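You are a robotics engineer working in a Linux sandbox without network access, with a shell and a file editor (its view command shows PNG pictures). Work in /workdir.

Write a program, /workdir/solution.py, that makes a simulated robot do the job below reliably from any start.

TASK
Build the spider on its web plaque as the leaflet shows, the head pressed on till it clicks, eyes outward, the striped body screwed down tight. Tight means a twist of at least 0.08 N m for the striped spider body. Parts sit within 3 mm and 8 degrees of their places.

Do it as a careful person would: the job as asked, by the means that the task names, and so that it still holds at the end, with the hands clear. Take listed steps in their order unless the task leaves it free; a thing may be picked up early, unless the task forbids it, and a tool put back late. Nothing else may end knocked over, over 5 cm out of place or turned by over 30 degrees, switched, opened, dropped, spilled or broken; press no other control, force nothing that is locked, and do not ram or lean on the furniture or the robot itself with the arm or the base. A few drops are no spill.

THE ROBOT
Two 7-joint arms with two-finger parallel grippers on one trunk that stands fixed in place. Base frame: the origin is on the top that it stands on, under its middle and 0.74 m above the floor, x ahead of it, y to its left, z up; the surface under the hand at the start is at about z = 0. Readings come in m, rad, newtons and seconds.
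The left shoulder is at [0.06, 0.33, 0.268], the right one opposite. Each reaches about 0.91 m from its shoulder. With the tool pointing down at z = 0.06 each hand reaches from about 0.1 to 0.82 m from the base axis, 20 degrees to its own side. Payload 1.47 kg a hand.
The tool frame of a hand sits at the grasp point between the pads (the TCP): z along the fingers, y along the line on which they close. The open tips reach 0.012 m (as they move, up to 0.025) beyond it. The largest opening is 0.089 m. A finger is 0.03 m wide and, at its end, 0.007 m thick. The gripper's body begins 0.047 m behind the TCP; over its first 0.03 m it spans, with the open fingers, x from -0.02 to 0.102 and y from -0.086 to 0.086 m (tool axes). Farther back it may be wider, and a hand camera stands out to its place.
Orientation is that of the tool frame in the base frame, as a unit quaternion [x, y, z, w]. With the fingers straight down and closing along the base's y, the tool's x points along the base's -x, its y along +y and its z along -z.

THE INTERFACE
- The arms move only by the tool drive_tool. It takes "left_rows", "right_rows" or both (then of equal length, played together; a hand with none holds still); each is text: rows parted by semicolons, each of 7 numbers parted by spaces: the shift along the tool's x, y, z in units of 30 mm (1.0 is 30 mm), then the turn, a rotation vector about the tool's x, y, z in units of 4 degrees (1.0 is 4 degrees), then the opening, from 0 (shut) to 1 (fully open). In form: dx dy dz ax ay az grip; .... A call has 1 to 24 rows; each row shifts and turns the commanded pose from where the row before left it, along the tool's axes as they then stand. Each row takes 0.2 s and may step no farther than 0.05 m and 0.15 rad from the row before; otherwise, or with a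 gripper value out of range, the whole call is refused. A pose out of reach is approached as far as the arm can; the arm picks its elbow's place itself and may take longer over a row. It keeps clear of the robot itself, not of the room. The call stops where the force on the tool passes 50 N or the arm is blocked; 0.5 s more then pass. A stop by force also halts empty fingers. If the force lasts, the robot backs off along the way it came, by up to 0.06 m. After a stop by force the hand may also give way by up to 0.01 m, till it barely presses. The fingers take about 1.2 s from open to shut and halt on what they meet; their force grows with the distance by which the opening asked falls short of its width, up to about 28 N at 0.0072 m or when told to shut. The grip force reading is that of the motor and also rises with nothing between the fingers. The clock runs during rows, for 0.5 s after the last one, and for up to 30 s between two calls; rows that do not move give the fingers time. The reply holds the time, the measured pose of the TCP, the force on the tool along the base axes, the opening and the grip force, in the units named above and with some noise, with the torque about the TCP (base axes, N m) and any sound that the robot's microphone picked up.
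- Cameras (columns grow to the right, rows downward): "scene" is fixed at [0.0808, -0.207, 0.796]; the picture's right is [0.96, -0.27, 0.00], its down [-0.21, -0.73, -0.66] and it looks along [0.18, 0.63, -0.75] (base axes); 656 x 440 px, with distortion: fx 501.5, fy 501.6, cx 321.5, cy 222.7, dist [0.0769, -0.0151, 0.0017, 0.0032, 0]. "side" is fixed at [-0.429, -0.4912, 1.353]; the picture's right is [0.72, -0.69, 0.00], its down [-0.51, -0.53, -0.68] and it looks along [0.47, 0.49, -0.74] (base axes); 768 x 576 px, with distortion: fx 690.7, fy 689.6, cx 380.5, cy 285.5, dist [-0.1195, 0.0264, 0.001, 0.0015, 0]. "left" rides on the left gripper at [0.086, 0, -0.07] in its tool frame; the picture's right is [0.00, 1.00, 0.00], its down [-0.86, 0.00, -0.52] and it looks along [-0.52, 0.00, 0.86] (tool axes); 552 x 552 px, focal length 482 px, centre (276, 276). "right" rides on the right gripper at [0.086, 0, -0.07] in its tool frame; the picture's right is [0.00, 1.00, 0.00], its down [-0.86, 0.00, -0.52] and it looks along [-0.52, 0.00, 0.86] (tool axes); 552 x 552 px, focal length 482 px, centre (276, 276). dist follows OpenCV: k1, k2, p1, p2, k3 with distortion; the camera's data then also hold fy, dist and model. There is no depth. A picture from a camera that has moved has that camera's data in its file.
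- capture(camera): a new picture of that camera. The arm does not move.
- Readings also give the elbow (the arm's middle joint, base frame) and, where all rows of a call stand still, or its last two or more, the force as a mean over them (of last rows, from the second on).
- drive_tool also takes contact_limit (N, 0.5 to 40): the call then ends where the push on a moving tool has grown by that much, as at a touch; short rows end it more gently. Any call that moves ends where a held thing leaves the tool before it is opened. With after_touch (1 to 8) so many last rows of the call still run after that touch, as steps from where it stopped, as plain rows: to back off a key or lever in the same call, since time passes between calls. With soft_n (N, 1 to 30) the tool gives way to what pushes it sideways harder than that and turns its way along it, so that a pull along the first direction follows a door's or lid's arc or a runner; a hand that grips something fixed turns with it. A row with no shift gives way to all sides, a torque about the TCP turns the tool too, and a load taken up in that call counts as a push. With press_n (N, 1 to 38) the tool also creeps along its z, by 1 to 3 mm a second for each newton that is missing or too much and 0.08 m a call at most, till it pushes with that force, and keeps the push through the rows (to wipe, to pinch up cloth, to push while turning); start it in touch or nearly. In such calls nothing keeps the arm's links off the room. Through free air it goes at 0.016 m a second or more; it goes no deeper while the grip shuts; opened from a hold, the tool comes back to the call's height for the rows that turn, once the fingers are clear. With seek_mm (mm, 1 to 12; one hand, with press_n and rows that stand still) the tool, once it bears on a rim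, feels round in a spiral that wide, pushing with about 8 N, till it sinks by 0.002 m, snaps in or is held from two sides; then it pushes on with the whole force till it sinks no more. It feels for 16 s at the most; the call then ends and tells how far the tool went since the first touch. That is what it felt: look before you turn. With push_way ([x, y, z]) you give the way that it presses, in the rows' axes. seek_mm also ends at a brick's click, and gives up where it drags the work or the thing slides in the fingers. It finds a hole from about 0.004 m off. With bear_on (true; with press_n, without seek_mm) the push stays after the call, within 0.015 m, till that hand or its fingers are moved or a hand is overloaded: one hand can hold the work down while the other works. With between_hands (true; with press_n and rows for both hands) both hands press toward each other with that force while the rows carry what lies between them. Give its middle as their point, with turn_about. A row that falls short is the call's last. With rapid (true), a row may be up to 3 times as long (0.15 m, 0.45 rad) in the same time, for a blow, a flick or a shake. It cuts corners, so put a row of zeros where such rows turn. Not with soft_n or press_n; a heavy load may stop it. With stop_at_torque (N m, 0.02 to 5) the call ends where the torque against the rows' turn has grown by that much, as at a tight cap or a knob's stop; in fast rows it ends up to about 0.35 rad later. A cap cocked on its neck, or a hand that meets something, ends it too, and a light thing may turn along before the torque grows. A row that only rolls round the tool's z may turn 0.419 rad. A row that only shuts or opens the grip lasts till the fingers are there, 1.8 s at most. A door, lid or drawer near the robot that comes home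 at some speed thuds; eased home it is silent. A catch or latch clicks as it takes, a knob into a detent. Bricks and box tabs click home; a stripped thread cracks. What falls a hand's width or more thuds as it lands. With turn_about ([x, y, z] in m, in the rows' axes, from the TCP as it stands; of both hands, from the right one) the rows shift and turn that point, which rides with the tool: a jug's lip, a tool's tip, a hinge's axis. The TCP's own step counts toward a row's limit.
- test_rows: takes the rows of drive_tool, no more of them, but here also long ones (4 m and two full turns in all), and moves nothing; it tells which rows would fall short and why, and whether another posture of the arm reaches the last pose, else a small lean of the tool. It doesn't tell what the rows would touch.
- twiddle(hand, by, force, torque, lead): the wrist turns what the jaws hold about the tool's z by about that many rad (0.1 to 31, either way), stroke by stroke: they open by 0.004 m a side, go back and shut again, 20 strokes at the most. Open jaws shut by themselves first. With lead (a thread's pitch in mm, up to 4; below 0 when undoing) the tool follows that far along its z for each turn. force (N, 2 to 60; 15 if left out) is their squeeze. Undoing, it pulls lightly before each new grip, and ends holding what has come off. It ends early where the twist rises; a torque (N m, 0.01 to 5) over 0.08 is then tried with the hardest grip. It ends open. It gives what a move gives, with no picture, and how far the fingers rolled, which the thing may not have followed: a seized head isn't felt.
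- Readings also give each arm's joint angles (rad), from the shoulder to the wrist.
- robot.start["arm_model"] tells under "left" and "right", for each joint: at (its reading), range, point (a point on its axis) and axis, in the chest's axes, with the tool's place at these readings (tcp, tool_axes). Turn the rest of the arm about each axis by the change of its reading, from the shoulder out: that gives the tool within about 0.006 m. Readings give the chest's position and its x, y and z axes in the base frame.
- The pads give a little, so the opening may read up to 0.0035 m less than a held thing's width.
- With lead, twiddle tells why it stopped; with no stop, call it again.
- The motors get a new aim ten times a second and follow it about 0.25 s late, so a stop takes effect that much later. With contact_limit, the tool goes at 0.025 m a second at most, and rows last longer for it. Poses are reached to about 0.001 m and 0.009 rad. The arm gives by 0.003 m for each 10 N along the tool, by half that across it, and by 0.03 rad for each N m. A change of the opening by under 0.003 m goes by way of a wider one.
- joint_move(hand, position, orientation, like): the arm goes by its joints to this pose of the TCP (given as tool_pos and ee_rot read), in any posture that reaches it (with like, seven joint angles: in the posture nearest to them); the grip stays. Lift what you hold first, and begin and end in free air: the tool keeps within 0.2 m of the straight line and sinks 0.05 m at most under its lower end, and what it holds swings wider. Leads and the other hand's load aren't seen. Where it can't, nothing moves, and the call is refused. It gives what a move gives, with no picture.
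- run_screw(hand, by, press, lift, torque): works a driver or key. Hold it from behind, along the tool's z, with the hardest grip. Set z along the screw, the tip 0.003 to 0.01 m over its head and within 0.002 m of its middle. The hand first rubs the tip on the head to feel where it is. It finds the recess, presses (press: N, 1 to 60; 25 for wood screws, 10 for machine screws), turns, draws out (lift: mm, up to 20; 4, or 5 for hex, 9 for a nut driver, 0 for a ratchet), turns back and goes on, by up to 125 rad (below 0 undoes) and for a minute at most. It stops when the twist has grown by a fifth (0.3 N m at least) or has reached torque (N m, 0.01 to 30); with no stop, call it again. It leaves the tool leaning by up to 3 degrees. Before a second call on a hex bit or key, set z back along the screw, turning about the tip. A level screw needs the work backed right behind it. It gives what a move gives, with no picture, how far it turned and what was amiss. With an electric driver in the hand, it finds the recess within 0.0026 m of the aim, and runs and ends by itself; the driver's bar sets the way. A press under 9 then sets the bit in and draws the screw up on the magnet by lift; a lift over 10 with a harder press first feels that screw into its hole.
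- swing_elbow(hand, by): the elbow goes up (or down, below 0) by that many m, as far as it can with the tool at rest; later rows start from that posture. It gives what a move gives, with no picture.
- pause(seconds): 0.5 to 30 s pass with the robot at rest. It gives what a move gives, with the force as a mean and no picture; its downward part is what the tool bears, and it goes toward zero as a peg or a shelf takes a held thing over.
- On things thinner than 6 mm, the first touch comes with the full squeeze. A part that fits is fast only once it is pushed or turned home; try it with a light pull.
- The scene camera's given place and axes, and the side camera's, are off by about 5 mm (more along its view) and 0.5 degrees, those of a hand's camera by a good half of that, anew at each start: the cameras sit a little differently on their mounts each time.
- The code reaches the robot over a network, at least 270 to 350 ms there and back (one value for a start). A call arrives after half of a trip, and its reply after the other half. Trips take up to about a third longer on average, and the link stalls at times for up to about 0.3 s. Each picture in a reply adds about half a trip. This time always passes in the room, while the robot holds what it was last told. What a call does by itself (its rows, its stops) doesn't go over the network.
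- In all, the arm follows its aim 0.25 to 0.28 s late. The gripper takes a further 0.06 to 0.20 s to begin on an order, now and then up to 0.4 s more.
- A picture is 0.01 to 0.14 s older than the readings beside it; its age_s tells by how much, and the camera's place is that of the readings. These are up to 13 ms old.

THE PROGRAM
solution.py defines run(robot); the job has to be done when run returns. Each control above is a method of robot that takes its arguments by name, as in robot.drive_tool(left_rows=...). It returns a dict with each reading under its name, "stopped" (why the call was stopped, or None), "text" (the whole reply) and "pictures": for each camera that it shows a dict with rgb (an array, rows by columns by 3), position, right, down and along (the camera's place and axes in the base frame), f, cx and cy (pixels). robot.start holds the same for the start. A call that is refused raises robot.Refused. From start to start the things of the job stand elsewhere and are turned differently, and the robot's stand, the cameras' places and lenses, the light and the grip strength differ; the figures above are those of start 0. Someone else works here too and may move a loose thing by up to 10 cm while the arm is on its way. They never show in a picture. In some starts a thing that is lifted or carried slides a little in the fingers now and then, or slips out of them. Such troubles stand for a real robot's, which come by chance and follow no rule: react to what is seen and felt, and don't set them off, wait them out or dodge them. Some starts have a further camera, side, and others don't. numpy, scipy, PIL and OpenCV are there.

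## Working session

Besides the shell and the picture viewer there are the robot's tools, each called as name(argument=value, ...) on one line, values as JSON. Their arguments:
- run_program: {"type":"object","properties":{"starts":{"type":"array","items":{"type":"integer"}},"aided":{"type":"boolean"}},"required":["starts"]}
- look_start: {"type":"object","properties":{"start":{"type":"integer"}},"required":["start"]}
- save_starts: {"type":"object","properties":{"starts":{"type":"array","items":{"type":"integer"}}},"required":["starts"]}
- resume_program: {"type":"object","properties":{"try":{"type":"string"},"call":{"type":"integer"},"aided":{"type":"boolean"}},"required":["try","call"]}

Start 0 reads:
time: 0.0
left_tool_pos: [0.4083, 0.4939, 0.2642]
left_ee_rot: [0.0, 1.0, 0.0, 0.0]
left_force: [0.5, 0.1, 0.0]
left_ft_torque: [-0.03, -0.02, -0.02]
left_finger_gap: 0.0886
left_finger_force: 0.0
left_joint angles: [-0.88, -0.333, 0.389, 2.246, 0.133, 1.208, 2.585]
left_elbow: [0.0455, 0.2826, 0.5602]
right_tool_pos: [0.3893, 0.0415, 0.3066]
right_ee_rot: [0.0, 1.0, 0.0, 0.0]
right_force: [-0.4, 0.2, -0.1]
right_ft_torque: [0.03, 0.0, 0.01]
right_finger_gap: 0.0888
right_finger_force: 0.0
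right_joint angles: [0.763, 0.058, 0.086, 1.747, -0.005, 1.337, -2.292]
right_elbow: [0.1061, -0.2792, 0.5596]
chest position: [0.0001, -0.0001, 0.2682]
chest axes: [[1.0, -0.0002, 0.0], [0.0002, 1.0, 0.0], [0.0, 0.0, 1.0]]
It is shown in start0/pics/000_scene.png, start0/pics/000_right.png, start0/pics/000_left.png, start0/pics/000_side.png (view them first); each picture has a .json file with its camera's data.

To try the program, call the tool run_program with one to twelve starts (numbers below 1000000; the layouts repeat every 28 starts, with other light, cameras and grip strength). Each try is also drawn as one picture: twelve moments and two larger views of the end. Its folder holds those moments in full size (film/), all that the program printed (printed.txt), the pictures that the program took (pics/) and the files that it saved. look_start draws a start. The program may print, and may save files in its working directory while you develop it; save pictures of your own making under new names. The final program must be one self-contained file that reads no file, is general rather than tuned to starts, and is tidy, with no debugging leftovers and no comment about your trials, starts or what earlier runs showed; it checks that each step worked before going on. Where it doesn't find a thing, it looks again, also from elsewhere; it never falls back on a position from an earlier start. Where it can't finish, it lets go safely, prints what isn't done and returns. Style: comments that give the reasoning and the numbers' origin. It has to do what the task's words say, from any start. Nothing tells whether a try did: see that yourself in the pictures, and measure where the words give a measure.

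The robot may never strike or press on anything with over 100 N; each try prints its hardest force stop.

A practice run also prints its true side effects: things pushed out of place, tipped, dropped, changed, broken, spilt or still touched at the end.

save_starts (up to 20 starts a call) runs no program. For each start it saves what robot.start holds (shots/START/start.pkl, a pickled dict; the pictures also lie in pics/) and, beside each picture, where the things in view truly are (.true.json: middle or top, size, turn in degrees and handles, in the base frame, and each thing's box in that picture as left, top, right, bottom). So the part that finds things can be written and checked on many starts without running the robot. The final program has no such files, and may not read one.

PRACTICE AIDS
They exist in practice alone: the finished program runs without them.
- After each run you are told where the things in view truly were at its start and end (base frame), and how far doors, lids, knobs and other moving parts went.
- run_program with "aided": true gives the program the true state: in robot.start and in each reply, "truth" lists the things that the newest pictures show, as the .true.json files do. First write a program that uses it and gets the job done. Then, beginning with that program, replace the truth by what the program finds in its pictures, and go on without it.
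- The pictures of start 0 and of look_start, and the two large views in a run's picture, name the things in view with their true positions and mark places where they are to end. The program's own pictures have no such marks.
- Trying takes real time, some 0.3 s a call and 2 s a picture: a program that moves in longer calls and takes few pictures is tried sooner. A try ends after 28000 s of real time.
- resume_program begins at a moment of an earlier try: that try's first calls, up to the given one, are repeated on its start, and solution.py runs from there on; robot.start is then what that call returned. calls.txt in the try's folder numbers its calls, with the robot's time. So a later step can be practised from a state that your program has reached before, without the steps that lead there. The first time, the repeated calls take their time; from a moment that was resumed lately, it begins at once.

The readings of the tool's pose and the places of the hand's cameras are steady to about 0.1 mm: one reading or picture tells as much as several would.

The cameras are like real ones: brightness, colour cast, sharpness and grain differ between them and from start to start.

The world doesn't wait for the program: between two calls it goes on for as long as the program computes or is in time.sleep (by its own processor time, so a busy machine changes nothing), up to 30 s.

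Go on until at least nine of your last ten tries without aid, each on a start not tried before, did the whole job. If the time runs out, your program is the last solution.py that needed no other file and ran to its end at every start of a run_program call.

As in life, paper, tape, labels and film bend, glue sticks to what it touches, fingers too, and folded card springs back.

```bash
cd /workdir; ls -laR . | head -60; cat start0/pics/*.json; nproc; free -g; python3 -V; pip list 2>/dev/null
```

```text
.:
total 16
drwxr-xr-x  4 agent agent 4096 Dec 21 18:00 .
drwxr-xr-x 22 root  root  4096 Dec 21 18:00 ..
drwxr-xr-x  2 agent agent 4096 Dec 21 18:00 pics
drwxr-xr-x  3 agent agent 4096 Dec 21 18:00 start0

./pics:
total 8
drwxr-xr-x 2 agent agent 4096 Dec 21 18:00 .
drwxr-xr-x 4 agent agent 4096 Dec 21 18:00 ..

./start0:
total 12
drwxr-xr-x 3 agent agent 4096 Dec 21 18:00 .
drwxr-xr-x 4 agent agent 4096 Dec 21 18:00 ..
drwxr-xr-x 2 agent agent 4096 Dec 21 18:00 pics

./start0/pics:
total 1648
drwxr-xr-x 2 agent agent   4096 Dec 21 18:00 .
drwxr-xr-x 3 agent agent   4096 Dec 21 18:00 ..
-rw-r--r-- 1 agent agent    191 Jan  1  1970 000_left.json
-rw-r--r-- 1 agent agent 404886 Jan  1  1970 000_left.png
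-rw-r--r-- 1 agent agent    195 Jan  1  1970 000_right.json
-rw-r--r-- 1 agent agent 361308 Jan  1  1970 000_right.png
-rw-r--r-- 1 agent agent    273 Jan  1  1970 000_scene.json
-rw-r--r-- 1 agent agent 355332 Jan  1  1970 000_scene.png
-rw-r--r-- 1 agent agent    275 Jan  1  1970 000_side.json
-rw-r--r-- 1 agent agent 535617 Jan  1  1970 000_side.png
{"position": [0.3223, 0.4946, 0.3341], "right": [0.0011, 1.0, 0.0013], "down": [0.856, -0.0016, 0.517], "along": [0.517, 0.0006, -0.856], "f": 482.0, "cx": 276.0, "cy": 276.0, "age_s": 0.041}{"position": [0.3022, 0.0407, 0.3778], "right": [0.0013, 1.0, 0.0012], "down": [0.8558, -0.0017, 0.5173], "along": [0.5173, 0.0003, -0.8558], "f": 482.0, "cx": 276.0, "cy": 276.0, "age_s": 0.044}{"position": [0.0808, -0.207, 0.796], "right": [0.9622, -0.2724, 0.0], "down": [-0.2053, -0.7254, -0.657], "along": [0.179, 0.6322, -0.7539], "f": 501.5, "cx": 321.5, "cy": 222.7, "fy": 501.6, "dist": [0.0769, -0.0151, 0.0017, 0.0032, 0], "model": "radial", "age_s": 0.079}{"position": [-0.429, -0.4912, 1.353], "right": [0.7204, -0.6936, 0.0], "down": [-0.5106, -0.5304, -0.6767], "along": [0.4694, 0.4875, -0.7362], "f": 690.7, "cx": 380.5, "cy": 285.5, "fy": 689.6, "dist": [-0.1195, 0.0264, 0.001, 0.0015, 0], "model": "radial", "age_s": 0.079}2
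               total        used        free      shared  buff/cache   available
Mem:               3           0           3           0           0           3
Swap:              0           0           0
Python 3.13.15
```

View /workdir/start0/pics/000_scene.png

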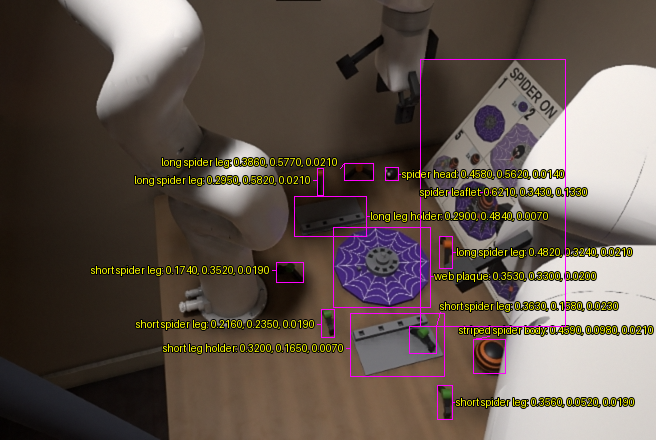

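View /workdir/start0/pics/000_right.png

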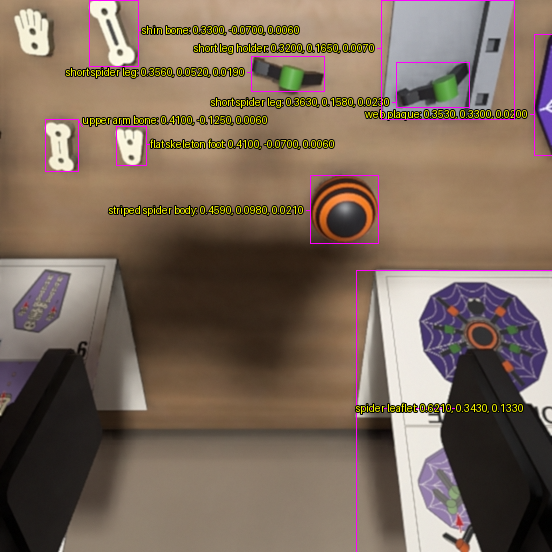

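View /workdir/start0/pics/000_left.png

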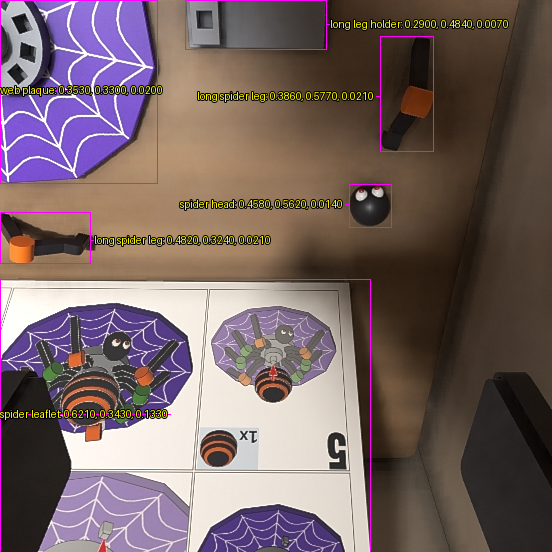

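View /workdir/start0/pics/000_side.png

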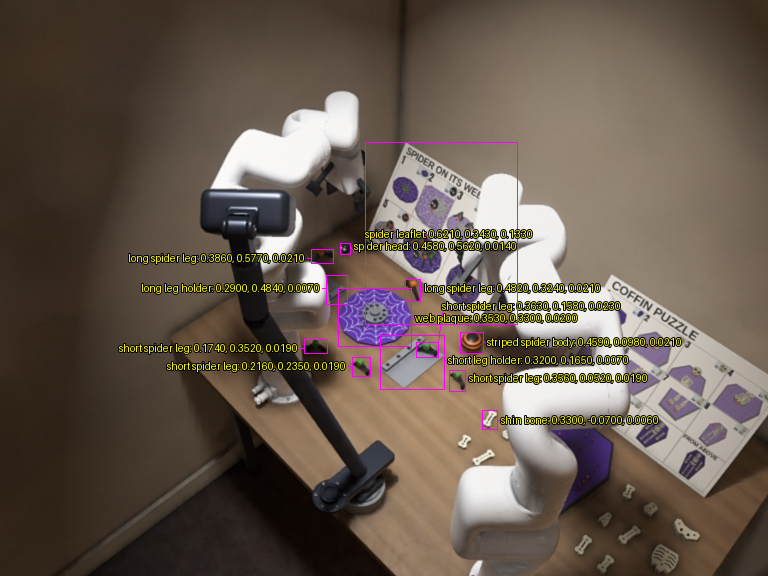

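save_starts(starts=[0,1,2,3,4,5,6,7,8,9,10,11,12,13,14,15,16,17,18,19])

```text
shots/0: start.pkl, pics/000_scene.true.json, pics/000_right.true.json, pics/000_left.true.json, pics/000_side.true.json
shots/1: start.pkl, pics/000_scene.true.json, pics/000_right.true.json, pics/000_left.true.json, pics/000_side.true.json
shots/2: start.pkl, pics/000_scene.true.json, pics/000_right.true.json, pics/000_left.true.json, pics/000_side.true.json
shots/3: start.pkl, pics/000_scene.true.json, pics/000_right.true.json, pics/000_left.true.json, pics/000_side.true.json
shots/4: start.pkl, pics/000_scene.true.json, pics/000_right.true.json, pics/000_left.true.json, pics/000_side.true.json
shots/5: start.pkl, pics/000_scene.true.json, pics/000_right.true.json, pics/000_left.true.json, pics/000_side.true.json
shots/6: start.pkl, pics/000_scene.true.json, pics/000_right.true.json, pics/000_left.true.json, pics/000_side.true.json
shots/7: start.pkl, pics/000_scene.true.json, pics/000_right.true.json, pics/000_left.true.json, pics/000_side.true.json
shots/8: start.pkl, pics/000_scene.true.json, pics/000_right.true.json, pics/000_left.true.json, pics/000_side.true.json
shots/9: start.pkl, pics/000_scene.true.json, pics/000_right.true.json, pics/000_left.true.json, pics/000_side.true.json
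shots/10: start.pkl, pics/000_scene.true.json, pics/000_right.true.json, pics/000_left.true.json, pics/000_side.true.json
shots/11: start.pkl, pics/000_scene.true.json, pics/000_right.true.json, pics/000_left.true.json, pics/000_side.true.json
shots/12: start.pkl, pics/000_scene.true.json, pics/000_right.true.json, pics/000_left.true.json, pics/000_side.true.json
shots/13: start.pkl, pics/000_scene.true.json, pics/000_right.true.json, pics/000_left.true.json, pics/000_side.true.json
shots/14: start.pkl, pics/000_scene.true.json, pics/000_right.true.json, pics/000_left.true.json, pics/000_side.true.json
shots/15: start.pkl, pics/000_scene.true.json, pics/000_right.true.json, pics/000_left.true.json, pics/000_side.true.json
shots/16: start.pkl, pics/000_scene.true.json, pics/000_right.true.json, pics/000_left.true.json, pics/000_side.true.json
shots/17: start.pkl, pics/000_scene.true.json, pics/000_right.true.json, pics/000_left.true.json, pics/000_side.true.json
shots/18: start.pkl, pics/000_scene.true.json, pics/000_right.true.json, pics/000_left.true.json, pics/000_side.true.json
shots/19: start.pkl, pics/000_scene.true.json, pics/000_right.true.json, pics/000_left.true.json, pics/000_side.true.json
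```

look_start(start=1)

```text
time: 0.0
left_tool_pos: [0.3046, 0.4298, 0.3333]
left_ee_rot: [0.0, 1.0, 0.0, 0.0]
left_force: [0.5, 0.2, -0.1]
left_ft_torque: [0.05, 0.03, 0.0]
left_finger_gap: 0.0887
left_finger_force: 0.1
left_joint angles: [-0.759, -0.766, 0.239, 2.353, 0.166, 1.539, 2.552]
left_elbow: [-0.0517, 0.2051, 0.5155]
right_tool_pos: [0.3871, 0.0584, 0.335]
right_ee_rot: [0.0, 1.0, 0.0, 0.0]
right_force: [-0.6, 0.2, -0.4]
right_ft_torque: [0.02, -0.01, 0.0]
right_finger_gap: 0.0886
right_finger_force: 0.1
right_joint angles: [0.805, 0.101, 0.07, 1.614, -0.007, 1.428, -2.265]
right_elbow: [0.115, -0.2666, 0.5532]
chest position: [0.0001, 0.0002, 0.2681]
chest axes: [[1.0, 0.0, 0.0], [0.0, 1.0, 0.0], [0.0, 0.0, 1.0]]
pictures: runs/002_start1/pics/000_scene.png, runs/002_start1/pics/000_right.png, runs/002_start1/pics/000_left.png, runs/002_start1/pics/000_side.png
```

save_starts(starts=[20,21,22,23,24,25,26,27])

```text
shots/20: start.pkl, pics/000_scene.true.json, pics/000_right.true.json, pics/000_left.true.json, pics/000_side.true.json
shots/21: start.pkl, pics/000_scene.true.json, pics/000_right.true.json, pics/000_left.true.json, pics/000_side.true.json
shots/22: start.pkl, pics/000_scene.true.json, pics/000_right.true.json, pics/000_left.true.json, pics/000_side.true.json
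shots/23: start.pkl, pics/000_scene.true.json, pics/000_right.true.json, pics/000_left.true.json, pics/000_side.true.json
shots/24: start.pkl, pics/000_scene.true.json, pics/000_right.true.json, pics/000_left.true.json, pics/000_side.true.json
shots/25: start.pkl, pics/000_scene.true.json, pics/000_right.true.json, pics/000_left.true.json, pics/000_side.true.json
shots/26: start.pkl, pics/000_scene.true.json, pics/000_right.true.json, pics/000_left.true.json, pics/000_side.true.json
shots/27: start.pkl, pics/000_scene.true.json, pics/000_right.true.json, pics/000_left.true.json, pics/000_side.true.json
```

```bash
cd /workdir; cat > truths.py <<'E'
import json,glob,pickle,sys
def truth(s):
    seen={}
    for f in sorted(glob.glob(f'shots/{s}/pics/*.true.json')):
        for t in json.load(open(f))['things']:
            seen[(t['name'],tuple(t['centre']))]=t
    return list(seen.values())
if __name__=='__main__':
  for s in range(28):
    d=pickle.load(open(f'shots/{s}/start.pkl','rb'))
    print('== ',s,list(d['pictures']),d['left_tool_pos'],d['right_tool_pos'],d['pictures']['scene']['position'])
    for t in sorted(truth(s),key=lambda t:t['name']):
        if 'spider' in t['name'] or 'holder' in t['name'] or 'plaque' in t['name']:
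            print('   ',t['name'],t['centre'],t['size'] if s<2 else '',t['yaw'],t['tilt'],t['foot_top_z'],{k:v for k,v in t.items() if k not in('name','centre','size','yaw','tilt','foot_top_z','box')} or '')
E
python3 truths.py | head -150
```

```text
==  0 ['scene', 'right', 'left', 'side'] [0.4083, 0.4939, 0.2642] [0.3893, 0.0415, 0.3066] [ 0.0808 -0.207   0.796 ]
    long leg holder [0.29, 0.484, 0.007] [0.082, 0.14, 0.014] 90.0 0 [0.0, 0.014] 
    long spider leg [0.482, 0.324, 0.021] [0.066, 0.013, 0.042] -105.0 0 [0.0, 0.043] 
    long spider leg [0.386, 0.577, 0.021] [0.066, 0.013, 0.042] 167.0 0 [0.0, 0.043] 
    long spider leg [0.295, 0.582, 0.021] [0.066, 0.013, 0.042] -111.0 0 [0.0, 0.043] 
    short leg holder [0.32, 0.165, 0.007] [0.082, 0.14, 0.014] -90.0 0 [0.0, 0.014] 
    short spider leg [0.356, 0.052, 0.019] [0.053, 0.013, 0.038] 77.0 0 [0.0, 0.038] 
    short spider leg [0.216, 0.235, 0.019] [0.053, 0.013, 0.038] 92.0 0 [0.0, 0.038] 
    short spider leg [0.174, 0.352, 0.019] [0.053, 0.013, 0.038] -37.0 0 [0.0, 0.038] 
    short spider leg [0.363, 0.158, 0.023] [0.053, 0.013, 0.038] 113.0 0 [0.004, 0.041] 
    spider head [0.458, 0.562, 0.014] [0.028, 0.028, 0.027] -79.0 0 [0.0, 0.027] 
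    spider leaflet [0.621, 0.343, 0.133] [0.42, 0.193, 0.265] -90.0 0 [0.0, 0.265] 
    striped spider body [0.459, 0.098, 0.021] [0.054, 0.054, 0.042] 93.0 0 [0.0, 0.042] 
    web plaque [0.353, 0.33, 0.02] [0.182, 0.182, 0.04] -86.0 0 [0.0, 0.04] 
==  1 ['scene', 'right', 'left', 'side'] [0.3046, 0.4298, 0.3333] [0.3871, 0.0584, 0.335] [-0.0799 -0.2312  0.7716]
    long leg holder [0.373, 0.453, 0.007] [0.082, 0.14, 0.014] 57.0 0 [0.0, 0.014] 
    long spider leg [0.131, 0.203, 0.021] [0.066, 0.013, 0.042] -123.0 0 [0.0, 0.043] 
    long spider leg [0.221, 0.254, 0.021] [0.066, 0.013, 0.042] 21.0 0 [0.0, 0.043] 
    long spider leg [0.195, 0.525, 0.021] [0.066, 0.013, 0.042] -23.0 0 [0.0, 0.043] 
    long spider leg [0.315, 0.501, 0.023] [0.066, 0.013, 0.042] 165.0 4 [0.0, 0.047] 
    short leg holder [0.29, 0.086, 0.007] [0.082, 0.14, 0.014] -90.0 0 [0.0, 0.014] 
    short spider leg [0.156, 0.017, 0.019] [0.053, 0.013, 0.038] -48.0 0 [0.0, 0.038] 
    short spider leg [0.195, 0.189, 0.019] [0.053, 0.013, 0.038] 67.0 0 [0.0, 0.038] 
    short spider leg [0.367, -0.033, 0.019] [0.053, 0.013, 0.038] -63.0 0 [0.0, 0.038] 
    short spider leg [0.256, 0.354, 0.019] [0.053, 0.013, 0.038] -177.0 0 [0.0, 0.038] 
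    spider head [0.158, 0.385, 0.014] [0.028, 0.028, 0.027] 40.0 0 [0.0, 0.027] 
    striped spider body [0.413, 0.072, 0.021] [0.054, 0.054, 0.042] 84.0 0 [0.0, 0.042] 
    web plaque [0.396, 0.267, 0.02] [0.182, 0.182, 0.04] -92.0 0 [0.0, 0.04] 
==  2 ['scene', 'right', 'left', 'side'] [0.3749, 0.5258, 0.3197] [0.385, 0.0722, 0.3381] [ 0.5433 -0.6639  0.8461]
    long leg holder [0.312, 0.459, 0.007]  90.0 0 [0.0, 0.014] 
    long spider leg [0.324, 0.504, 0.023]  99.0 4 [0.0, 0.047] 
    long spider leg [0.283, 0.59, 0.021]  -9.0 0 [0.0, 0.043] 
    long spider leg [0.123, 0.512, 0.021]  -92.0 0 [0.0, 0.043] 
    long spider leg [0.435, 0.542, 0.021]  132.0 0 [0.0, 0.043] 
    short leg holder [0.29, 0.136, 0.007]  -90.0 0 [0.0, 0.014] 
    short spider leg [0.254, 0.007, 0.019]  -15.0 0 [0.0, 0.038] 
    short spider leg [0.177, 0.263, 0.019]  153.0 0 [0.0, 0.038] 
    short spider leg [0.433, 0.14, 0.019]  -159.0 0 [0.0, 0.038] 
    short spider leg [0.457, 0.388, 0.019]  60.0 0 [0.0, 0.038] 
    spider head [0.157, 0.422, 0.014]  -51.0 0 [0.0, 0.027] 
    spider leaflet [0.604, 0.376, 0.133]  -94.0 0 [0.0, 0.265] 
    striped spider body [0.443, 0.032, 0.021]  -83.0 0 [0.0, 0.042] 
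    web plaque [0.323, 0.295, 0.02]  -87.0 0 [0.0, 0.04] 
==  3 ['scene', 'right', 'left', 'side'] [0.3925, 0.5065, 0.32] [0.456, 0.0789, 0.2537] [ 0.0568 -0.227   0.8101]
    long leg holder [0.29, 0.484, 0.007]  90.0 0 [0.0, 0.014] 
    long spider leg [0.359, 0.565, 0.021]  175.0 0 [0.0, 0.043] 
    long spider leg [0.246, 0.304, 0.021]  103.0 0 [0.0, 0.043] 
    long spider leg [0.414, 0.482, 0.021]  70.0 0 [0.0, 0.043] 
    short leg holder [0.29, 0.136, 0.007]  -90.0 0 [0.0, 0.014] 
    short spider leg [0.089, 0.234, 0.019]  54.0 0 [0.0, 0.038] 
    short spider leg [0.154, 0.288, 0.019]  131.0 0 [0.0, 0.038] 
    short spider leg [0.192, 0.376, 0.019]  169.0 0 [0.0, 0.038] 
    short spider leg [0.462, 0.094, 0.019]  -30.0 0 [0.0, 0.038] 
    spider head [0.455, 0.561, 0.014]  -4.0 0 [0.0, 0.027] 
    spider leaflet [0.613, 0.323, 0.133]  -89.0 0 [0.0, 0.265] 
    striped spider body [0.415, 0.164, 0.021]  3.0 0 [0.0, 0.042] 
    web plaque [0.368, 0.304, 0.02]  -1.0 0 [0.0, 0.04] 
==  4 ['scene', 'right', 'left', 'side'] [0.378, 0.4019, 0.2954] [0.4937, -0.003, 0.2836] [ 0.6198 -0.7217  0.8161]
    long leg holder [0.307, 0.378, 0.007]  90.0 0 [0.0, 0.014] 
    long spider leg [0.183, 0.367, 0.021]  -94.0 0 [0.0, 0.043] 
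    long spider leg [0.147, 0.205, 0.021]  146.0 0 [0.0, 0.043] 
    long spider leg [0.462, 0.432, 0.021]  31.0 0 [0.0, 0.043] 
    long spider leg [0.288, 0.419, 0.023]  159.0 4 [0.0, 0.047] 
    short leg holder [0.259, -0.001, 0.007]  -92.0 0 [0.0, 0.014] 
    short spider leg [0.184, -0.006, 0.021]  -73.0 5 [0.0, 0.042] 
    short spider leg [0.421, -0.053, 0.019]  105.0 0 [0.0, 0.038] 
    short spider leg [0.163, 0.129, 0.019]  -102.0 0 [0.0, 0.038] 
    short spider leg [0.475, 0.223, 0.019]  0.0 0 [0.0, 0.038] 
    spider head [0.272, 0.487, 0.014]  151.0 0 [0.0, 0.027] 
    spider leaflet [0.62, 0.292, 0.133]  -88.0 0 [0.0, 0.265] 
    striped spider body [0.461, 0.023, 0.021]  166.0 0 [0.0, 0.042] 
    web plaque [0.332, 0.215, 0.02]  -91.0 0 [0.0, 0.04] 
==  5 ['scene', 'right', 'left', 'side'] [0.359, 0.4449, 0.3228] [0.4575, 0.0701, 0.2537] [-0.0975  0.0275  0.7882]
    long leg holder [0.221, 0.363, 0.007]  95.0 0 [0.0, 0.014] 
    long spider leg [0.276, 0.329, 0.023]  -122.0 4 [0.0, 0.047] 
    long spider leg [0.346, 0.469, 0.021]  -173.0 0 [0.0, 0.043] 
    long spider leg [0.173, 0.469, 0.021]  132.0 0 [0.0, 0.043] 
    long spider leg [0.469, 0.403, 0.021]  -23.0 0 [0.0, 0.043] 
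    short leg holder [0.29, 0.036, 0.007]  -90.0 0 [0.0, 0.014] 
    short spider leg [0.271, -0.11, 0.019]  92.0 0 [0.0, 0.038] 
    short spider leg [0.391, -0.092, 0.019]  -52.0 0 [0.0, 0.038] 
    short spider leg [0.19, -0.022, 0.019]  174.0 0 [0.0, 0.038] 
    short spider leg [0.386, 0.152, 0.019]  10.0 0 [0.0, 0.038] 
    spider head [0.363, 0.231, 0.014]  -168.0 0 [0.0, 0.027] 
    spider leaflet [0.625, 0.251, 0.133]  -90.0 0 [0.0, 0.265] 
    striped spider body [0.408, -0.001, 0.021]  -9.0 0 [0.0, 0.042] 
    web plaque [0.213, 0.188, 0.02]  3.0 0 [0.0, 0.04] 
==  6 ['scene', 'right', 'left', 'side'] [0.4042, 0.4974, 0.2918] [0.4617, 0.0302, 0.298] [-0.1822 -0.1306  0.8922]
    long leg holder [0.29, 0.434, 0.007]  90.0 0 [0.0, 0.014] 
    long spider leg [0.116, 0.065, 0.021]  -122.0 0 [0.0, 0.043] 
    long spider leg [0.443, 0.46, 0.021]  -121.0 0 [0.0, 0.043] 
    long spider leg [0.359, 0.154, 0.021]  171.0 0 [0.0, 0.043] 
    short leg holder [0.29, 0.086, 0.007]  -90.0 0 [0.0, 0.014] 
    short spider leg [0.478, 0.161, 0.019]  -111.0 0 [0.0, 0.038] 
    short spider leg [0.429, 0.066, 0.019]  83.0 0 [0.0, 0.038] 
    short spider leg [0.145, 0.233, 0.019]  88.0 0 [0.0, 0.038] 
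    short spider leg [0.198, 0.214, 0.019]  69.0 0 [0.0, 0.038] 
    spider head [0.372, 0.517, 0.014]  -160.0 0 [0.0, 0.027] 
    spider leaflet [0.61, 0.338, 0.133]  -88.0 0 [0.0, 0.265] 
    striped spider body [0.523, 0.046, 0.021]  -44.0 0 [0.0, 0.042] 
    web plaque [0.34, 0.279, 0.02]  -2.0 0 [0.0, 0.04] 
==  7 ['scene', 'right', 'left', 'side'] [0.3912, 0.4228, 0.316] [0.3876, 0.0559, 0.2992] [-0.066  -0.1518  0.803 ]
    long leg holder [0.294, 0.476, 0.007]  90.0 0 [0.0, 0.014] 
    long spider leg [0.528, 0.562, 0.021]  85.0 0 [0.0, 0.043] 
    long spider leg [0.313, 0.502, 0.023]  71.0 4 [0.0, 0.047] 
    long spider leg [0.456, 0.306, 0.021]  91.0 0 [0.0, 0.043] 
    short leg holder [0.29, 0.136, 0.007]  -90.0 0 [0.0, 0.014] 
    short spider leg [0.139, 0.224, 0.019]  160.0 0 [0.0, 0.038] 
    short spider leg [0.463, 0.453, 0.019]  136.0 0 [0.0, 0.038] 
    short spider leg [0.12, 0.052, 0.019]  124.0 0 [0.0, 0.038] 
    short spider leg [0.384, 0.024, 0.019]  81.0 0 [0.0, 0.038] 
    spider head [0.407, 0.507, 0.014]  172.0 0 [0.0, 0.027] 
    striped spider body [0.433, 0.125, 0.021]  81.0 0 [0.0, 0.042] 
    web plaque [0.323, 0.299, 0.02]  -77.0 0 [0.0, 0.04] 
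==  8 ['scene', 'right', 'left', 'side'] [0.0686, 0.7304, 0.3404] [0.4625, 0.0166, 0.2577] [0.2462 0.4049 1.127 ]
    coffin plaque [0.34, -0.06, 0.01]  -90.0 0 [0.0, 0.02] 
    long spider leg [0.163, 0.57, 0.021]  7.0 0 [0.0, 0.043] 
    long spider leg [0.411, 0.786, 0.021]  170.0 0 [0.0, 0.043] 
    long spider leg [0.447, 0.384, 0.021]  -98.0 0 [0.0, 0.043] 
    long spider leg [0.058, 0.631, 0.021]  -23.0 0 [0.0, 0.043] 
    short spider leg [0.145, 0.476, 0.019]  143.0 0 [0.0, 0.038] 
    short spider leg [0.461, 0.624, 0.019]  145.0 0 [0.0, 0.038] 
    short spider leg [0.457, 0.251, 0.019]  175.0 0 [0.0, 0.038] 
    short spider leg [0.061, 0.507, 0.019]  85.0 0 [0.0, 0.038] 
    spider head [0.464, 0.565, 0.014]  -73.0 0 [0.0, 0.027] 
    striped spider body [0.358, 0.198, 0.021]  -167.0 0 [0.0, 0.042] 
    web plaque [0.32, 0.502, 0.02]  -93.0 0 [0.0, 0.04] 
==  9 ['scene', 'right', 'left', 'side'] [0.4262, 0.4934, 0.3105] [0.499, 0.0063, 0.2607] [ 0.0656 -0.1961  0.9155]
    long leg holder [0.334, 0.465, 0.007]  65.0 0 [0.0, 0.014] 
    long spider leg [0.47, 0.5, 0.021]  -71.0 0 [0.0, 0.043] 
    long spider leg [0.317, 0.473, 0.025]  65.0 0 [0.004, 0.047] 
    long spider leg [0.159, 0.478, 0.021]  156.0 0 [0.0, 0.043] 
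    long spider leg [0.151, 0.246, 0.021]  48.0 0 [0.0, 0.043] 
    short spider leg [0.318, 0.13, 0.023]  90.0 0 [0.004, 0.041] 
    short spider leg [0.156, 0.175, 0.019]  -132.0 0 [0.0, 0.038] 
    short spider leg [0.476, 0.381, 0.019]  73.0 0 [0.0, 0.038] 
    short spider leg [0.181, 0.357, 0.019]  60.0 0 [0.0, 0.038] 
    spider head [0.23, 0.576, 0.014]  -80.0 0 [0.0, 0.027] 
    striped spider body [0.491, 0.028, 0.021]  0.0 0 [0.0, 0.042] 
    web plaque [0.326, 0.288, 0.02]  -89.0 0 [0.0, 0.04] 
==  10 ['scene', 'right', 'left', 'side'] [0.3396, 0.4121, 0.3458] [0.4624, 0.0147, 0.2947] [ 0.161  -0.5397  0.5963]
    long leg holder [0.313, 0.371, 0.007]  101.0 0 [0.0, 0.014] 
    long spider leg [0.474, 0.465, 0.021]  -65.0 0 [0.0, 0.043] 
    long spider leg [0.169, 0.347, 0.021]  144.0 0 [0.0, 0.043] 
    long spider leg [0.252, 0.386, 0.023]  103.0 4 [0.0, 0.047] 
    long spider leg [0.145, 0.148, 0.021]  47.0 0 [0.0, 0.043] 
    short spider leg [0.47, 0.194, 0.019]  105.0 0 [0.0, 0.038] 
    short spider leg [0.399, 0.067, 0.019]  -166.0 0 [0.0, 0.038] 
    short spider leg [0.136, 0.229, 0.019]  -164.0 0 [0.0, 0.038] 
    short spider leg [0.164, -0.054, 0.021]  -90.0 5 [0.0, 0.042] Traceback (most recent call last):
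  File "/workdir/truths.py", line 14, in <module>
    print('   ',t['name'],t['centre'],t['size'] if s<2 else '',t['yaw'],t['tilt'],t['foot_top_z'],{k:v for k,v in t.items() if k not in('name','centre','size','yaw','tilt','foot_top_z','box')} or '')
    ~~~~~^^^^^^^^^^^^^^^^^^^^^^^^^^^^^^^^^^^^^^^^^^^^^^^^^^^^^^^^^^^^^^^^^^^^^^^^^^^^^^^^^^^^^^^^^^^^^^^^^^^^^^^^^^^^^^^^^^^^^^^^^^^^^^^^^^^^^^^^^^^^^^^^^^^^^^^^^^^^^^^^^^^^^^^^^^^^^^^^^^^^^^^^^^^^^^
BrokenPipeError: [Errno 32] Broken pipe
```

```bash
cd /workdir; cat > mont.py <<'E'
import sys,cv2,numpy as np
def mont(files,cols,size=None,out='m.png',labels=None):
    ims=[cv2.imread(f) if isinstance(f,str) else f for f in files]
    if size is None: size=(ims[0].shape[1],ims[0].shape[0])
    ims=[cv2.resize(i,size,interpolation=cv2.INTER_AREA if i.shape[1]>size[0] else cv2.INTER_CUBIC) for i in ims]
    if labels:
        for i,l in zip(ims,labels): cv2.putText(i,str(l),(4,16),0,0.55,(0,255,255),1,cv2.LINE_AA)
    while len(ims)%cols: ims.append(np.zeros_like(ims[0]))
    cv2.imwrite(out,np.vstack([np.hstack(ims[i:i+cols]) for i in range(0,len(ims),cols)]))
E
python3 -c "
from mont import *
mont([f'shots/{s}/pics/000_scene.png' for s in range(9)],3,(656,440),'pics/m0.png',range(9))
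"
```

```text
(no output)
```

View /workdir/pics/m0.png

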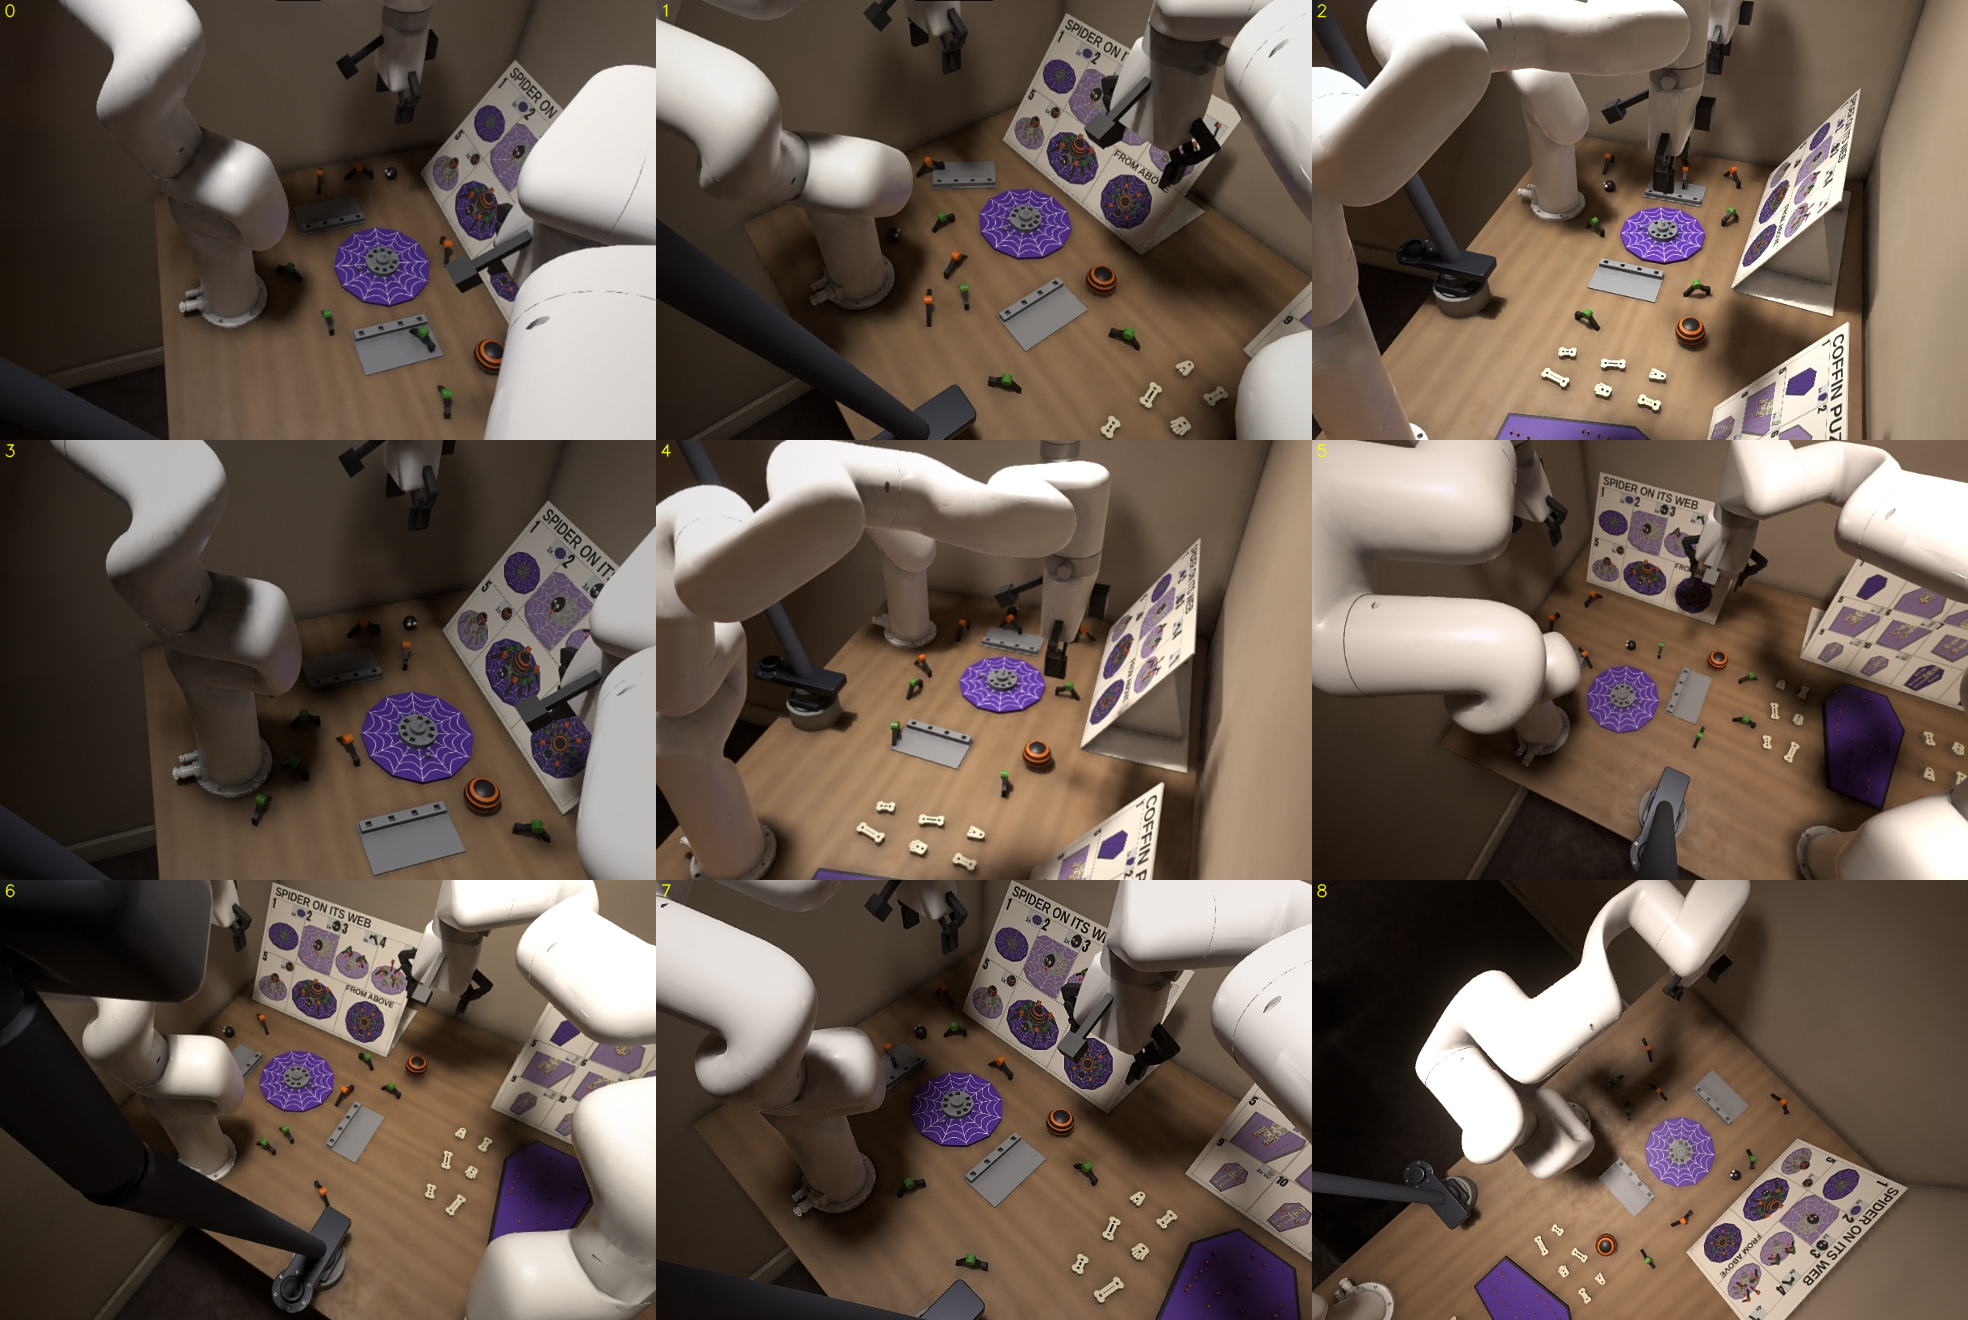

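```bash
cd /workdir; python3 - <<'E'
from truths import *
import numpy as np
ab={'long spider leg':'L','short spider leg':'S','spider head':'H','striped spider body':'B','web plaque':'P','spider leaflet':'leaf','long leg holder':'hl','short leg holder':'hs'}
for s in range(28):
    d=pickle.load(open(f'shots/{s}/start.pkl','rb'))
    am=d['arm_model']
    print('==',s,''.join(c[:2] for c in d['pictures']),'L',d['left_tool_pos'],'R',d['right_tool_pos'],'sh',am['left']['point'][0],d['chest position'], d['left_ee_rot'])
    print('   ',' '.join(f"{ab[t['name']]}({t['centre'][0]*1000:.0f},{t['centre'][1]*1000:.0f},{t['yaw']:.0f}{'' if not t['tilt'] else ',t%d'%t['tilt']})" for t in sorted(truth(s),key=lambda t:t['name']) if t['name'] in ab))
E
python3 -c "
from mont import *
mont([f'shots/{s}/pics/000_scene.png' for s in range(9,28)],5,(394,264),'pics/m0.png',range(9,28))
"
```

```text
== 0 scrilesi L [0.4083, 0.4939, 0.2642] R [0.3893, 0.0415, 0.3066] sh [0.06, 0.33, 0.0] [0.0001, -0.0001, 0.2682] [0.0, 1.0, 0.0, 0.0]
    hl(290,484,90) L(482,324,-105) L(386,577,167) L(295,582,-111) hs(320,165,-90) S(356,52,77) S(216,235,92) S(174,352,-37) S(363,158,113) H(458,562,-79) leaf(621,343,-90) B(459,98,93) P(353,330,-86)
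== 1 scrilesi L [0.3046, 0.4298, 0.3333] R [0.3871, 0.0584, 0.335] sh [0.06, 0.33, 0.0] [0.0001, 0.0002, 0.2681] [0.0, 1.0, 0.0, 0.0]
    hl(373,453,57) L(131,203,-123) L(221,254,21) L(195,525,-23) L(315,501,165,t4) hs(290,86,-90) S(156,17,-48) S(195,189,67) S(367,-33,-63) S(256,354,-177) H(158,385,40) B(413,72,84) P(396,267,-92)
== 2 scrilesi L [0.3749, 0.5258, 0.3197] R [0.385, 0.0722, 0.3381] sh [0.06, 0.33, 0.0] [-0.0001, -0.0, 0.268] [0.0, 1.0, 0.0, 0.0]
    hl(312,459,90) L(324,504,99,t4) L(283,590,-9) L(123,512,-92) L(435,542,132) hs(290,136,-90) S(254,7,-15) S(177,263,153) S(433,140,-159) S(457,388,60) H(157,422,-51) leaf(604,376,-94) B(443,32,-83) P(323,295,-87)
== 3 scrilesi L [0.3925, 0.5065, 0.32] R [0.456, 0.0789, 0.2537] sh [0.06, 0.33, 0.0] [-0.0002, -0.0, 0.2678] [0.0, 1.0, 0.0, 0.0]
    hl(290,484,90) L(359,565,175) L(246,304,103) L(414,482,70) hs(290,136,-90) S(89,234,54) S(154,288,131) S(192,376,169) S(462,94,-30) H(455,561,-4) leaf(613,323,-89) B(415,164,3) P(368,304,-1)
== 4 scrilesi L [0.378, 0.4019, 0.2954] R [0.4937, -0.003, 0.2836] sh [0.06, 0.33, 0.0] [0.0001, -0.0001, 0.2679] [0.0, 1.0, 0.0, 0.0]
    hl(307,378,90) L(183,367,-94) L(147,205,146) L(462,432,31) L(288,419,159,t4) hs(259,-1,-92) S(184,-6,-73,t5) S(421,-53,105) S(163,129,-102) S(475,223,0) H(272,487,151) leaf(620,292,-88) B(461,23,166) P(332,215,-91)
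== 5 scrilesi L [0.359, 0.4449, 0.3228] R [0.4575, 0.0701, 0.2537] sh [0.06, 0.33, 0.0] [-0.0001, 0.0, 0.2681] [0.0, 1.0, 0.0, 0.0]
    hl(221,363,95) L(276,329,-122,t4) L(346,469,-173) L(173,469,132) L(469,403,-23) hs(290,36,-90) S(271,-110,92) S(391,-92,-52) S(190,-22,174) S(386,152,10) H(363,231,-168) leaf(625,251,-90) B(408,-1,-9) P(213,188,3)
== 6 scrilesi L [0.4042, 0.4974, 0.2918] R [0.4617, 0.0302, 0.298] sh [0.06, 0.33, 0.0] [0.0002, 0.0001, 0.2681] [0.0, 1.0, 0.0, 0.0]
    hl(290,434,90) L(116,65,-122) L(443,460,-121) L(359,154,171) hs(290,86,-90) S(478,161,-111) S(429,66,83) S(145,233,88) S(198,214,69) H(372,517,-160) leaf(610,338,-88) B(523,46,-44) P(340,279,-2)
== 7 scrilesi L [0.3912, 0.4228, 0.316] R [0.3876, 0.0559, 0.2992] sh [0.06, 0.33, 0.0] [0.0001, -0.0, 0.2681] [0.0, 1.0, 0.0, 0.0]
    hl(294,476,90) L(528,562,85) L(313,502,71,t4) L(456,306,91) hs(290,136,-90) S(139,224,160) S(463,453,136) S(120,52,124) S(384,24,81) H(407,507,172) B(433,125,81) P(323,299,-77)
== 8 scrilesi L [0.0686, 0.7304, 0.3404] R [0.4625, 0.0166, 0.2577] sh [0.06, 0.33, 0.0] [0.0001, -0.0001, 0.268] [0.0, 1.0, 0.0, 0.0]
    L(163,570,7) L(411,786,170) L(447,384,-98) L(58,631,-23) S(145,476,143) S(461,624,145) S(457,251,175) S(61,507,85) H(464,565,-73) B(358,198,-167) P(320,502,-93)
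== 9 scrilesi L [0.4262, 0.4934, 0.3105] R [0.499, 0.0063, 0.2607] sh [0.06, 0.33, 0.0] [-0.0001, 0.0, 0.2678] [0.0, 1.0, 0.0, 0.0]
    hl(334,465,65) L(470,500,-71) L(317,473,65) L(159,478,156) L(151,246,48) S(318,130,90) S(156,175,-132) S(476,381,73) S(181,357,60) H(230,576,-80) B(491,28,0) P(326,288,-89)
== 10 scrilesi L [0.3396, 0.4121, 0.3458] R [0.4624, 0.0147, 0.2947] sh [0.06, 0.33, 0.0] [-0.0001, -0.0001, 0.2679] [0.0, 1.0, 0.0, 0.0]
    hl(313,371,101) L(474,465,-65) L(169,347,144) L(252,386,103,t4) L(145,148,47) S(470,194,105) S(399,67,-166) S(136,229,-164) S(164,-54,-90,t5) H(478,333,176) leaf(624,225,-89) B(428,-48,92) P(324,188,-90)
== 11 scrilesi L [0.3433, 0.4943, 0.2767] R [0.4618, 0.0304, 0.2848] sh [0.06, 0.33, 0.0] [-0.0003, -0.0002, 0.2681] [0.0, 1.0, 0.0, 0.0]
    hl(290,484,90) L(413,471,46) L(164,434,87) L(272,596,27) S(176,340,-179) S(213,270,-64) S(243,351,161) S(485,138,171) H(444,183,90) leaf(615,412,-89) B(67,225,-163) P(393,320,-84)
== 12 scrilesi L [0.1526, 0.6086, 0.3464] R [0.4625, 0.0187, 0.2686] sh [0.06, 0.33, 0.0] [-0.0, 0.0001, 0.268] [0.0, 1.0, 0.0, 0.0]
    L(103,420,-160) L(81,540,123) L(282,624,97,t4) L(334,544,105,t4) S(358,123,167) S(237,84,-118) S(407,178,-105) S(429,452,-75) H(407,522,157) B(86,227,-139) P(269,368,16)
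== 13 scrilesi L [0.066, 0.6238, 0.3458] R [0.462, 0.0267, 0.3199] sh [0.06, 0.33, 0.0] [0.0, 0.0002, 0.2679] [0.0, 1.0, 0.0, 0.0]
    L(292,697,11) L(221,560,-115,t4) L(463,560,-22) L(131,525,-42) S(185,462,-17) S(237,187,151) S(172,350,-96) S(416,177,-98) H(471,639,93) B(452,250,175) P(327,397,-96)
== 14 scrilesi L [0.3352, 0.3724, 0.3469] R [0.4622, 0.0231, 0.3173] sh [0.06, 0.33, 0.0] [0.0001, -0.0002, 0.2682] [0.0, 1.0, 0.0, 0.0]
    hl(290,384,90) L(421,484,-165) L(448,268,-60) L(440,58,-30) L(176,475,12) hs(290,36,-90) S(132,218,16) S(121,147,-108) S(430,126,-88) S(188,-66,162) H(444,397,-173) leaf(623,258,-90) B(490,-50,5) P(302,222,86)
== 15 scrilesi L [0.3871, 0.411, 0.3414] R [0.3873, 0.0581, 0.3245] sh [0.06, 0.33, 0.0] [0.0, 0.0, 0.2679] [0.0, 1.0, 0.0, 0.0]
    hl(255,486,88) L(80,157,-159) L(330,491,98,t4) L(70,418,-18) L(422,492,88) hs(240,86,-90) S(247,-12,12) S(496,37,-26) S(331,-32,-127) S(76,221,-38) H(414,308,-26) leaf(565,319,-91) B(401,111,-131) P(274,263,-94)
== 16 scrilesi L [0.2929, 0.4241, 0.2877] R [0.3868, 0.0613, 0.3194] sh [0.06, 0.33, 0.0] [-0.0, 0.0001, 0.2681] [0.0, 1.0, 0.0, 0.0]
    hl(243,381,86) L(470,158,72) L(160,465,1) L(403,429,-151) L(175,387,-115,t4) hs(264,6,-108) S(283,27,-112,t5) S(124,156,-66) S(178,148,63) S(365,-104,-71) H(385,68,156) leaf(617,226,-90) B(461,67,90) P(342,225,-90)
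== 17 scrilesi L [0.0685, 0.7305, 0.2779] R [0.4628, 0.0011, 0.3059] sh [0.06, 0.33, 0.0] [0.0, 0.0002, 0.268] [0.0, 1.0, 0.0, 0.0]
    hl(176,729,84) L(374,519,62) L(374,755,27) L(209,757,94,t4) L(91,555,-96) S(326,355,-151) S(32,518,162) S(37,625,133) S(322,192,-148) H(374,686,108) B(364,439,91) P(227,502,-90)
== 18 scrilesi L [0.2611, 0.3822, 0.3003] R [0.4605, 0.0462, 0.2629] sh [0.06, 0.33, 0.0] [0.0, 0.0001, 0.268] [0.0, 1.0, 0.0, 0.0]
    hl(275,379,86) L(165,84,4) L(445,362,-133) L(199,275,59) L(303,436,104,t4) hs(290,36,-90) S(437,38,27) S(188,145,-35) S(86,201,108) S(448,144,87) H(478,428,137) leaf(597,165,-89) B(361,-65,-35) P(330,210,-90)
== 19 scrilesi L [0.0662, 0.6235, 0.3078] R [0.4622, 0.0225, 0.2737] sh [0.06, 0.33, 0.0] [-0.0001, 0.0001, 0.268] [0.0, 1.0, 0.0, 0.0]
    L(185,596,87,t4) L(169,739,36) L(426,693,108) L(89,592,116) S(272,232,93) S(159,259,93) S(436,365,-52) S(404,474,75) H(148,461,-83) B(420,557,177) P(280,460,-90)
== 20 scrilesi L [0.2656, 0.3792, 0.3182] R [0.462, 0.0281, 0.3295] sh [0.06, 0.33, 0.0] [0.0002, -0.0, 0.268] [0.0, 1.0, 0.0, 0.0]
    hl(290,384,90) L(241,471,7) L(438,396,159) L(139,423,-174) L(180,290,-150) hs(290,36,-90) S(474,195,94) S(143,66,178) S(334,-39,-21) S(419,68,151) H(353,482,68) leaf(609,240,-90) B(457,-18,109) P(330,210,-90)
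== 21 scrilesi L [0.3642, 0.3901, 0.346] R [0.3895, 0.0398, 0.2887] sh [0.06, 0.33, 0.0] [-0.0002, -0.0001, 0.2681] [0.0, 1.0, 0.0, 0.0]
    hl(312,368,85) L(370,391,77,t4) L(470,125,53) L(420,470,-26) L(193,334,-103) hs(290,36,-90) S(176,184,96) S(110,214,90) S(394,61,150) S(149,60,-179) H(255,459,-144) leaf(617,202,-89) B(427,-64,88) P(330,210,-90)
== 22 scrilesi L [0.3709, 0.3845, 0.3206] R [0.4903, -0.051, 0.2666] sh [0.06, 0.33, 0.0] [0.0, 0.0, 0.2679] [0.0, 1.0, 0.0, 0.0]
    hl(290,384,90) L(427,450,141) L(163,141,-124) L(175,445,53) L(162,268,51) hs(292,43,-90) S(448,198,104) S(194,-14,86) S(501,-19,82) S(301,-10,-139,t5) H(410,351,-59) B(418,-8,-143) P(324,201,-89)
== 23 scrilesi L [0.0662, 0.6238, 0.3056] R [0.4618, 0.0313, 0.2826] sh [0.06, 0.33, 0.0] [0.0, -0.0, 0.2681] [0.0, 1.0, 0.0, 0.0]
    L(326,703,73,t4) L(131,637,-45) L(424,698,140) L(170,456,-70) S(128,541,92) S(465,498,99) S(154,250,-2) S(262,214,162) H(474,632,-142) B(419,248,-90) P(328,475,177)
== 24 scrilesi L [0.4196, 0.4844, 0.2772] R [0.4617, 0.032, 0.3126] sh [0.06, 0.33, 0.0] [-0.0001, -0.0001, 0.268] [0.0, 1.0, 0.0, 0.0]
    hl(290,484,90) L(161,495,-129) L(274,546,-99,t4) L(315,511,-86,t4) L(343,592,-172) S(132,414,-124) S(436,55,-38) S(146,240,125) S(116,113,-25) H(414,485,64) leaf(606,322,-88) B(303,14,-35) P(315,313,-110)
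== 25 scrilesi L [0.3607, 0.4577, 0.3458] R [0.5469, 0.0218, 0.2402] sh [0.06, 0.33, 0.0] [-0.0001, -0.0, 0.2679] [0.0, 1.0, 0.0, 0.0]
    L(237,559,138) L(154,260,55) L(452,667,21) L(359,640,88,t4) S(246,238,-156,t5) S(177,456,109) S(236,119,-89) S(447,306,116) B(438,219,144) P(319,410,-93)
== 26 scrilesi L [0.2929, 0.3582, 0.2707] R [0.4628, 0.0006, 0.3437] sh [0.06, 0.33, 0.0] [0.0002, 0.0002, 0.2679] [0.0, 1.0, 0.0, 0.0]
    hl(240,334,90) L(112,124,-176) L(424,223,85) L(134,-21,-93) L(399,315,12) hs(240,-14,-90) S(272,-89,-14) S(137,-115,80) S(269,-28,-179) S(143,214,-40) H(39,175,-170) leaf(556,162,-88) B(397,-47,-25) P(283,154,-89)
== 27 scrilesi L [0.0663, 0.6238, 0.3271] R [0.4628, -0.0, 0.3352] sh [0.06, 0.33, 0.0] [-0.0001, -0.0, 0.2679] [0.0, 1.0, 0.0, 0.0]
    L(284,678,-12) L(456,636,92) L(146,638,103) L(375,649,17,t4) S(98,531,164) S(231,150,36) S(122,432,91) S(201,434,-125) H(465,399,-41) B(419,164,169) P(330,410,-90)
```

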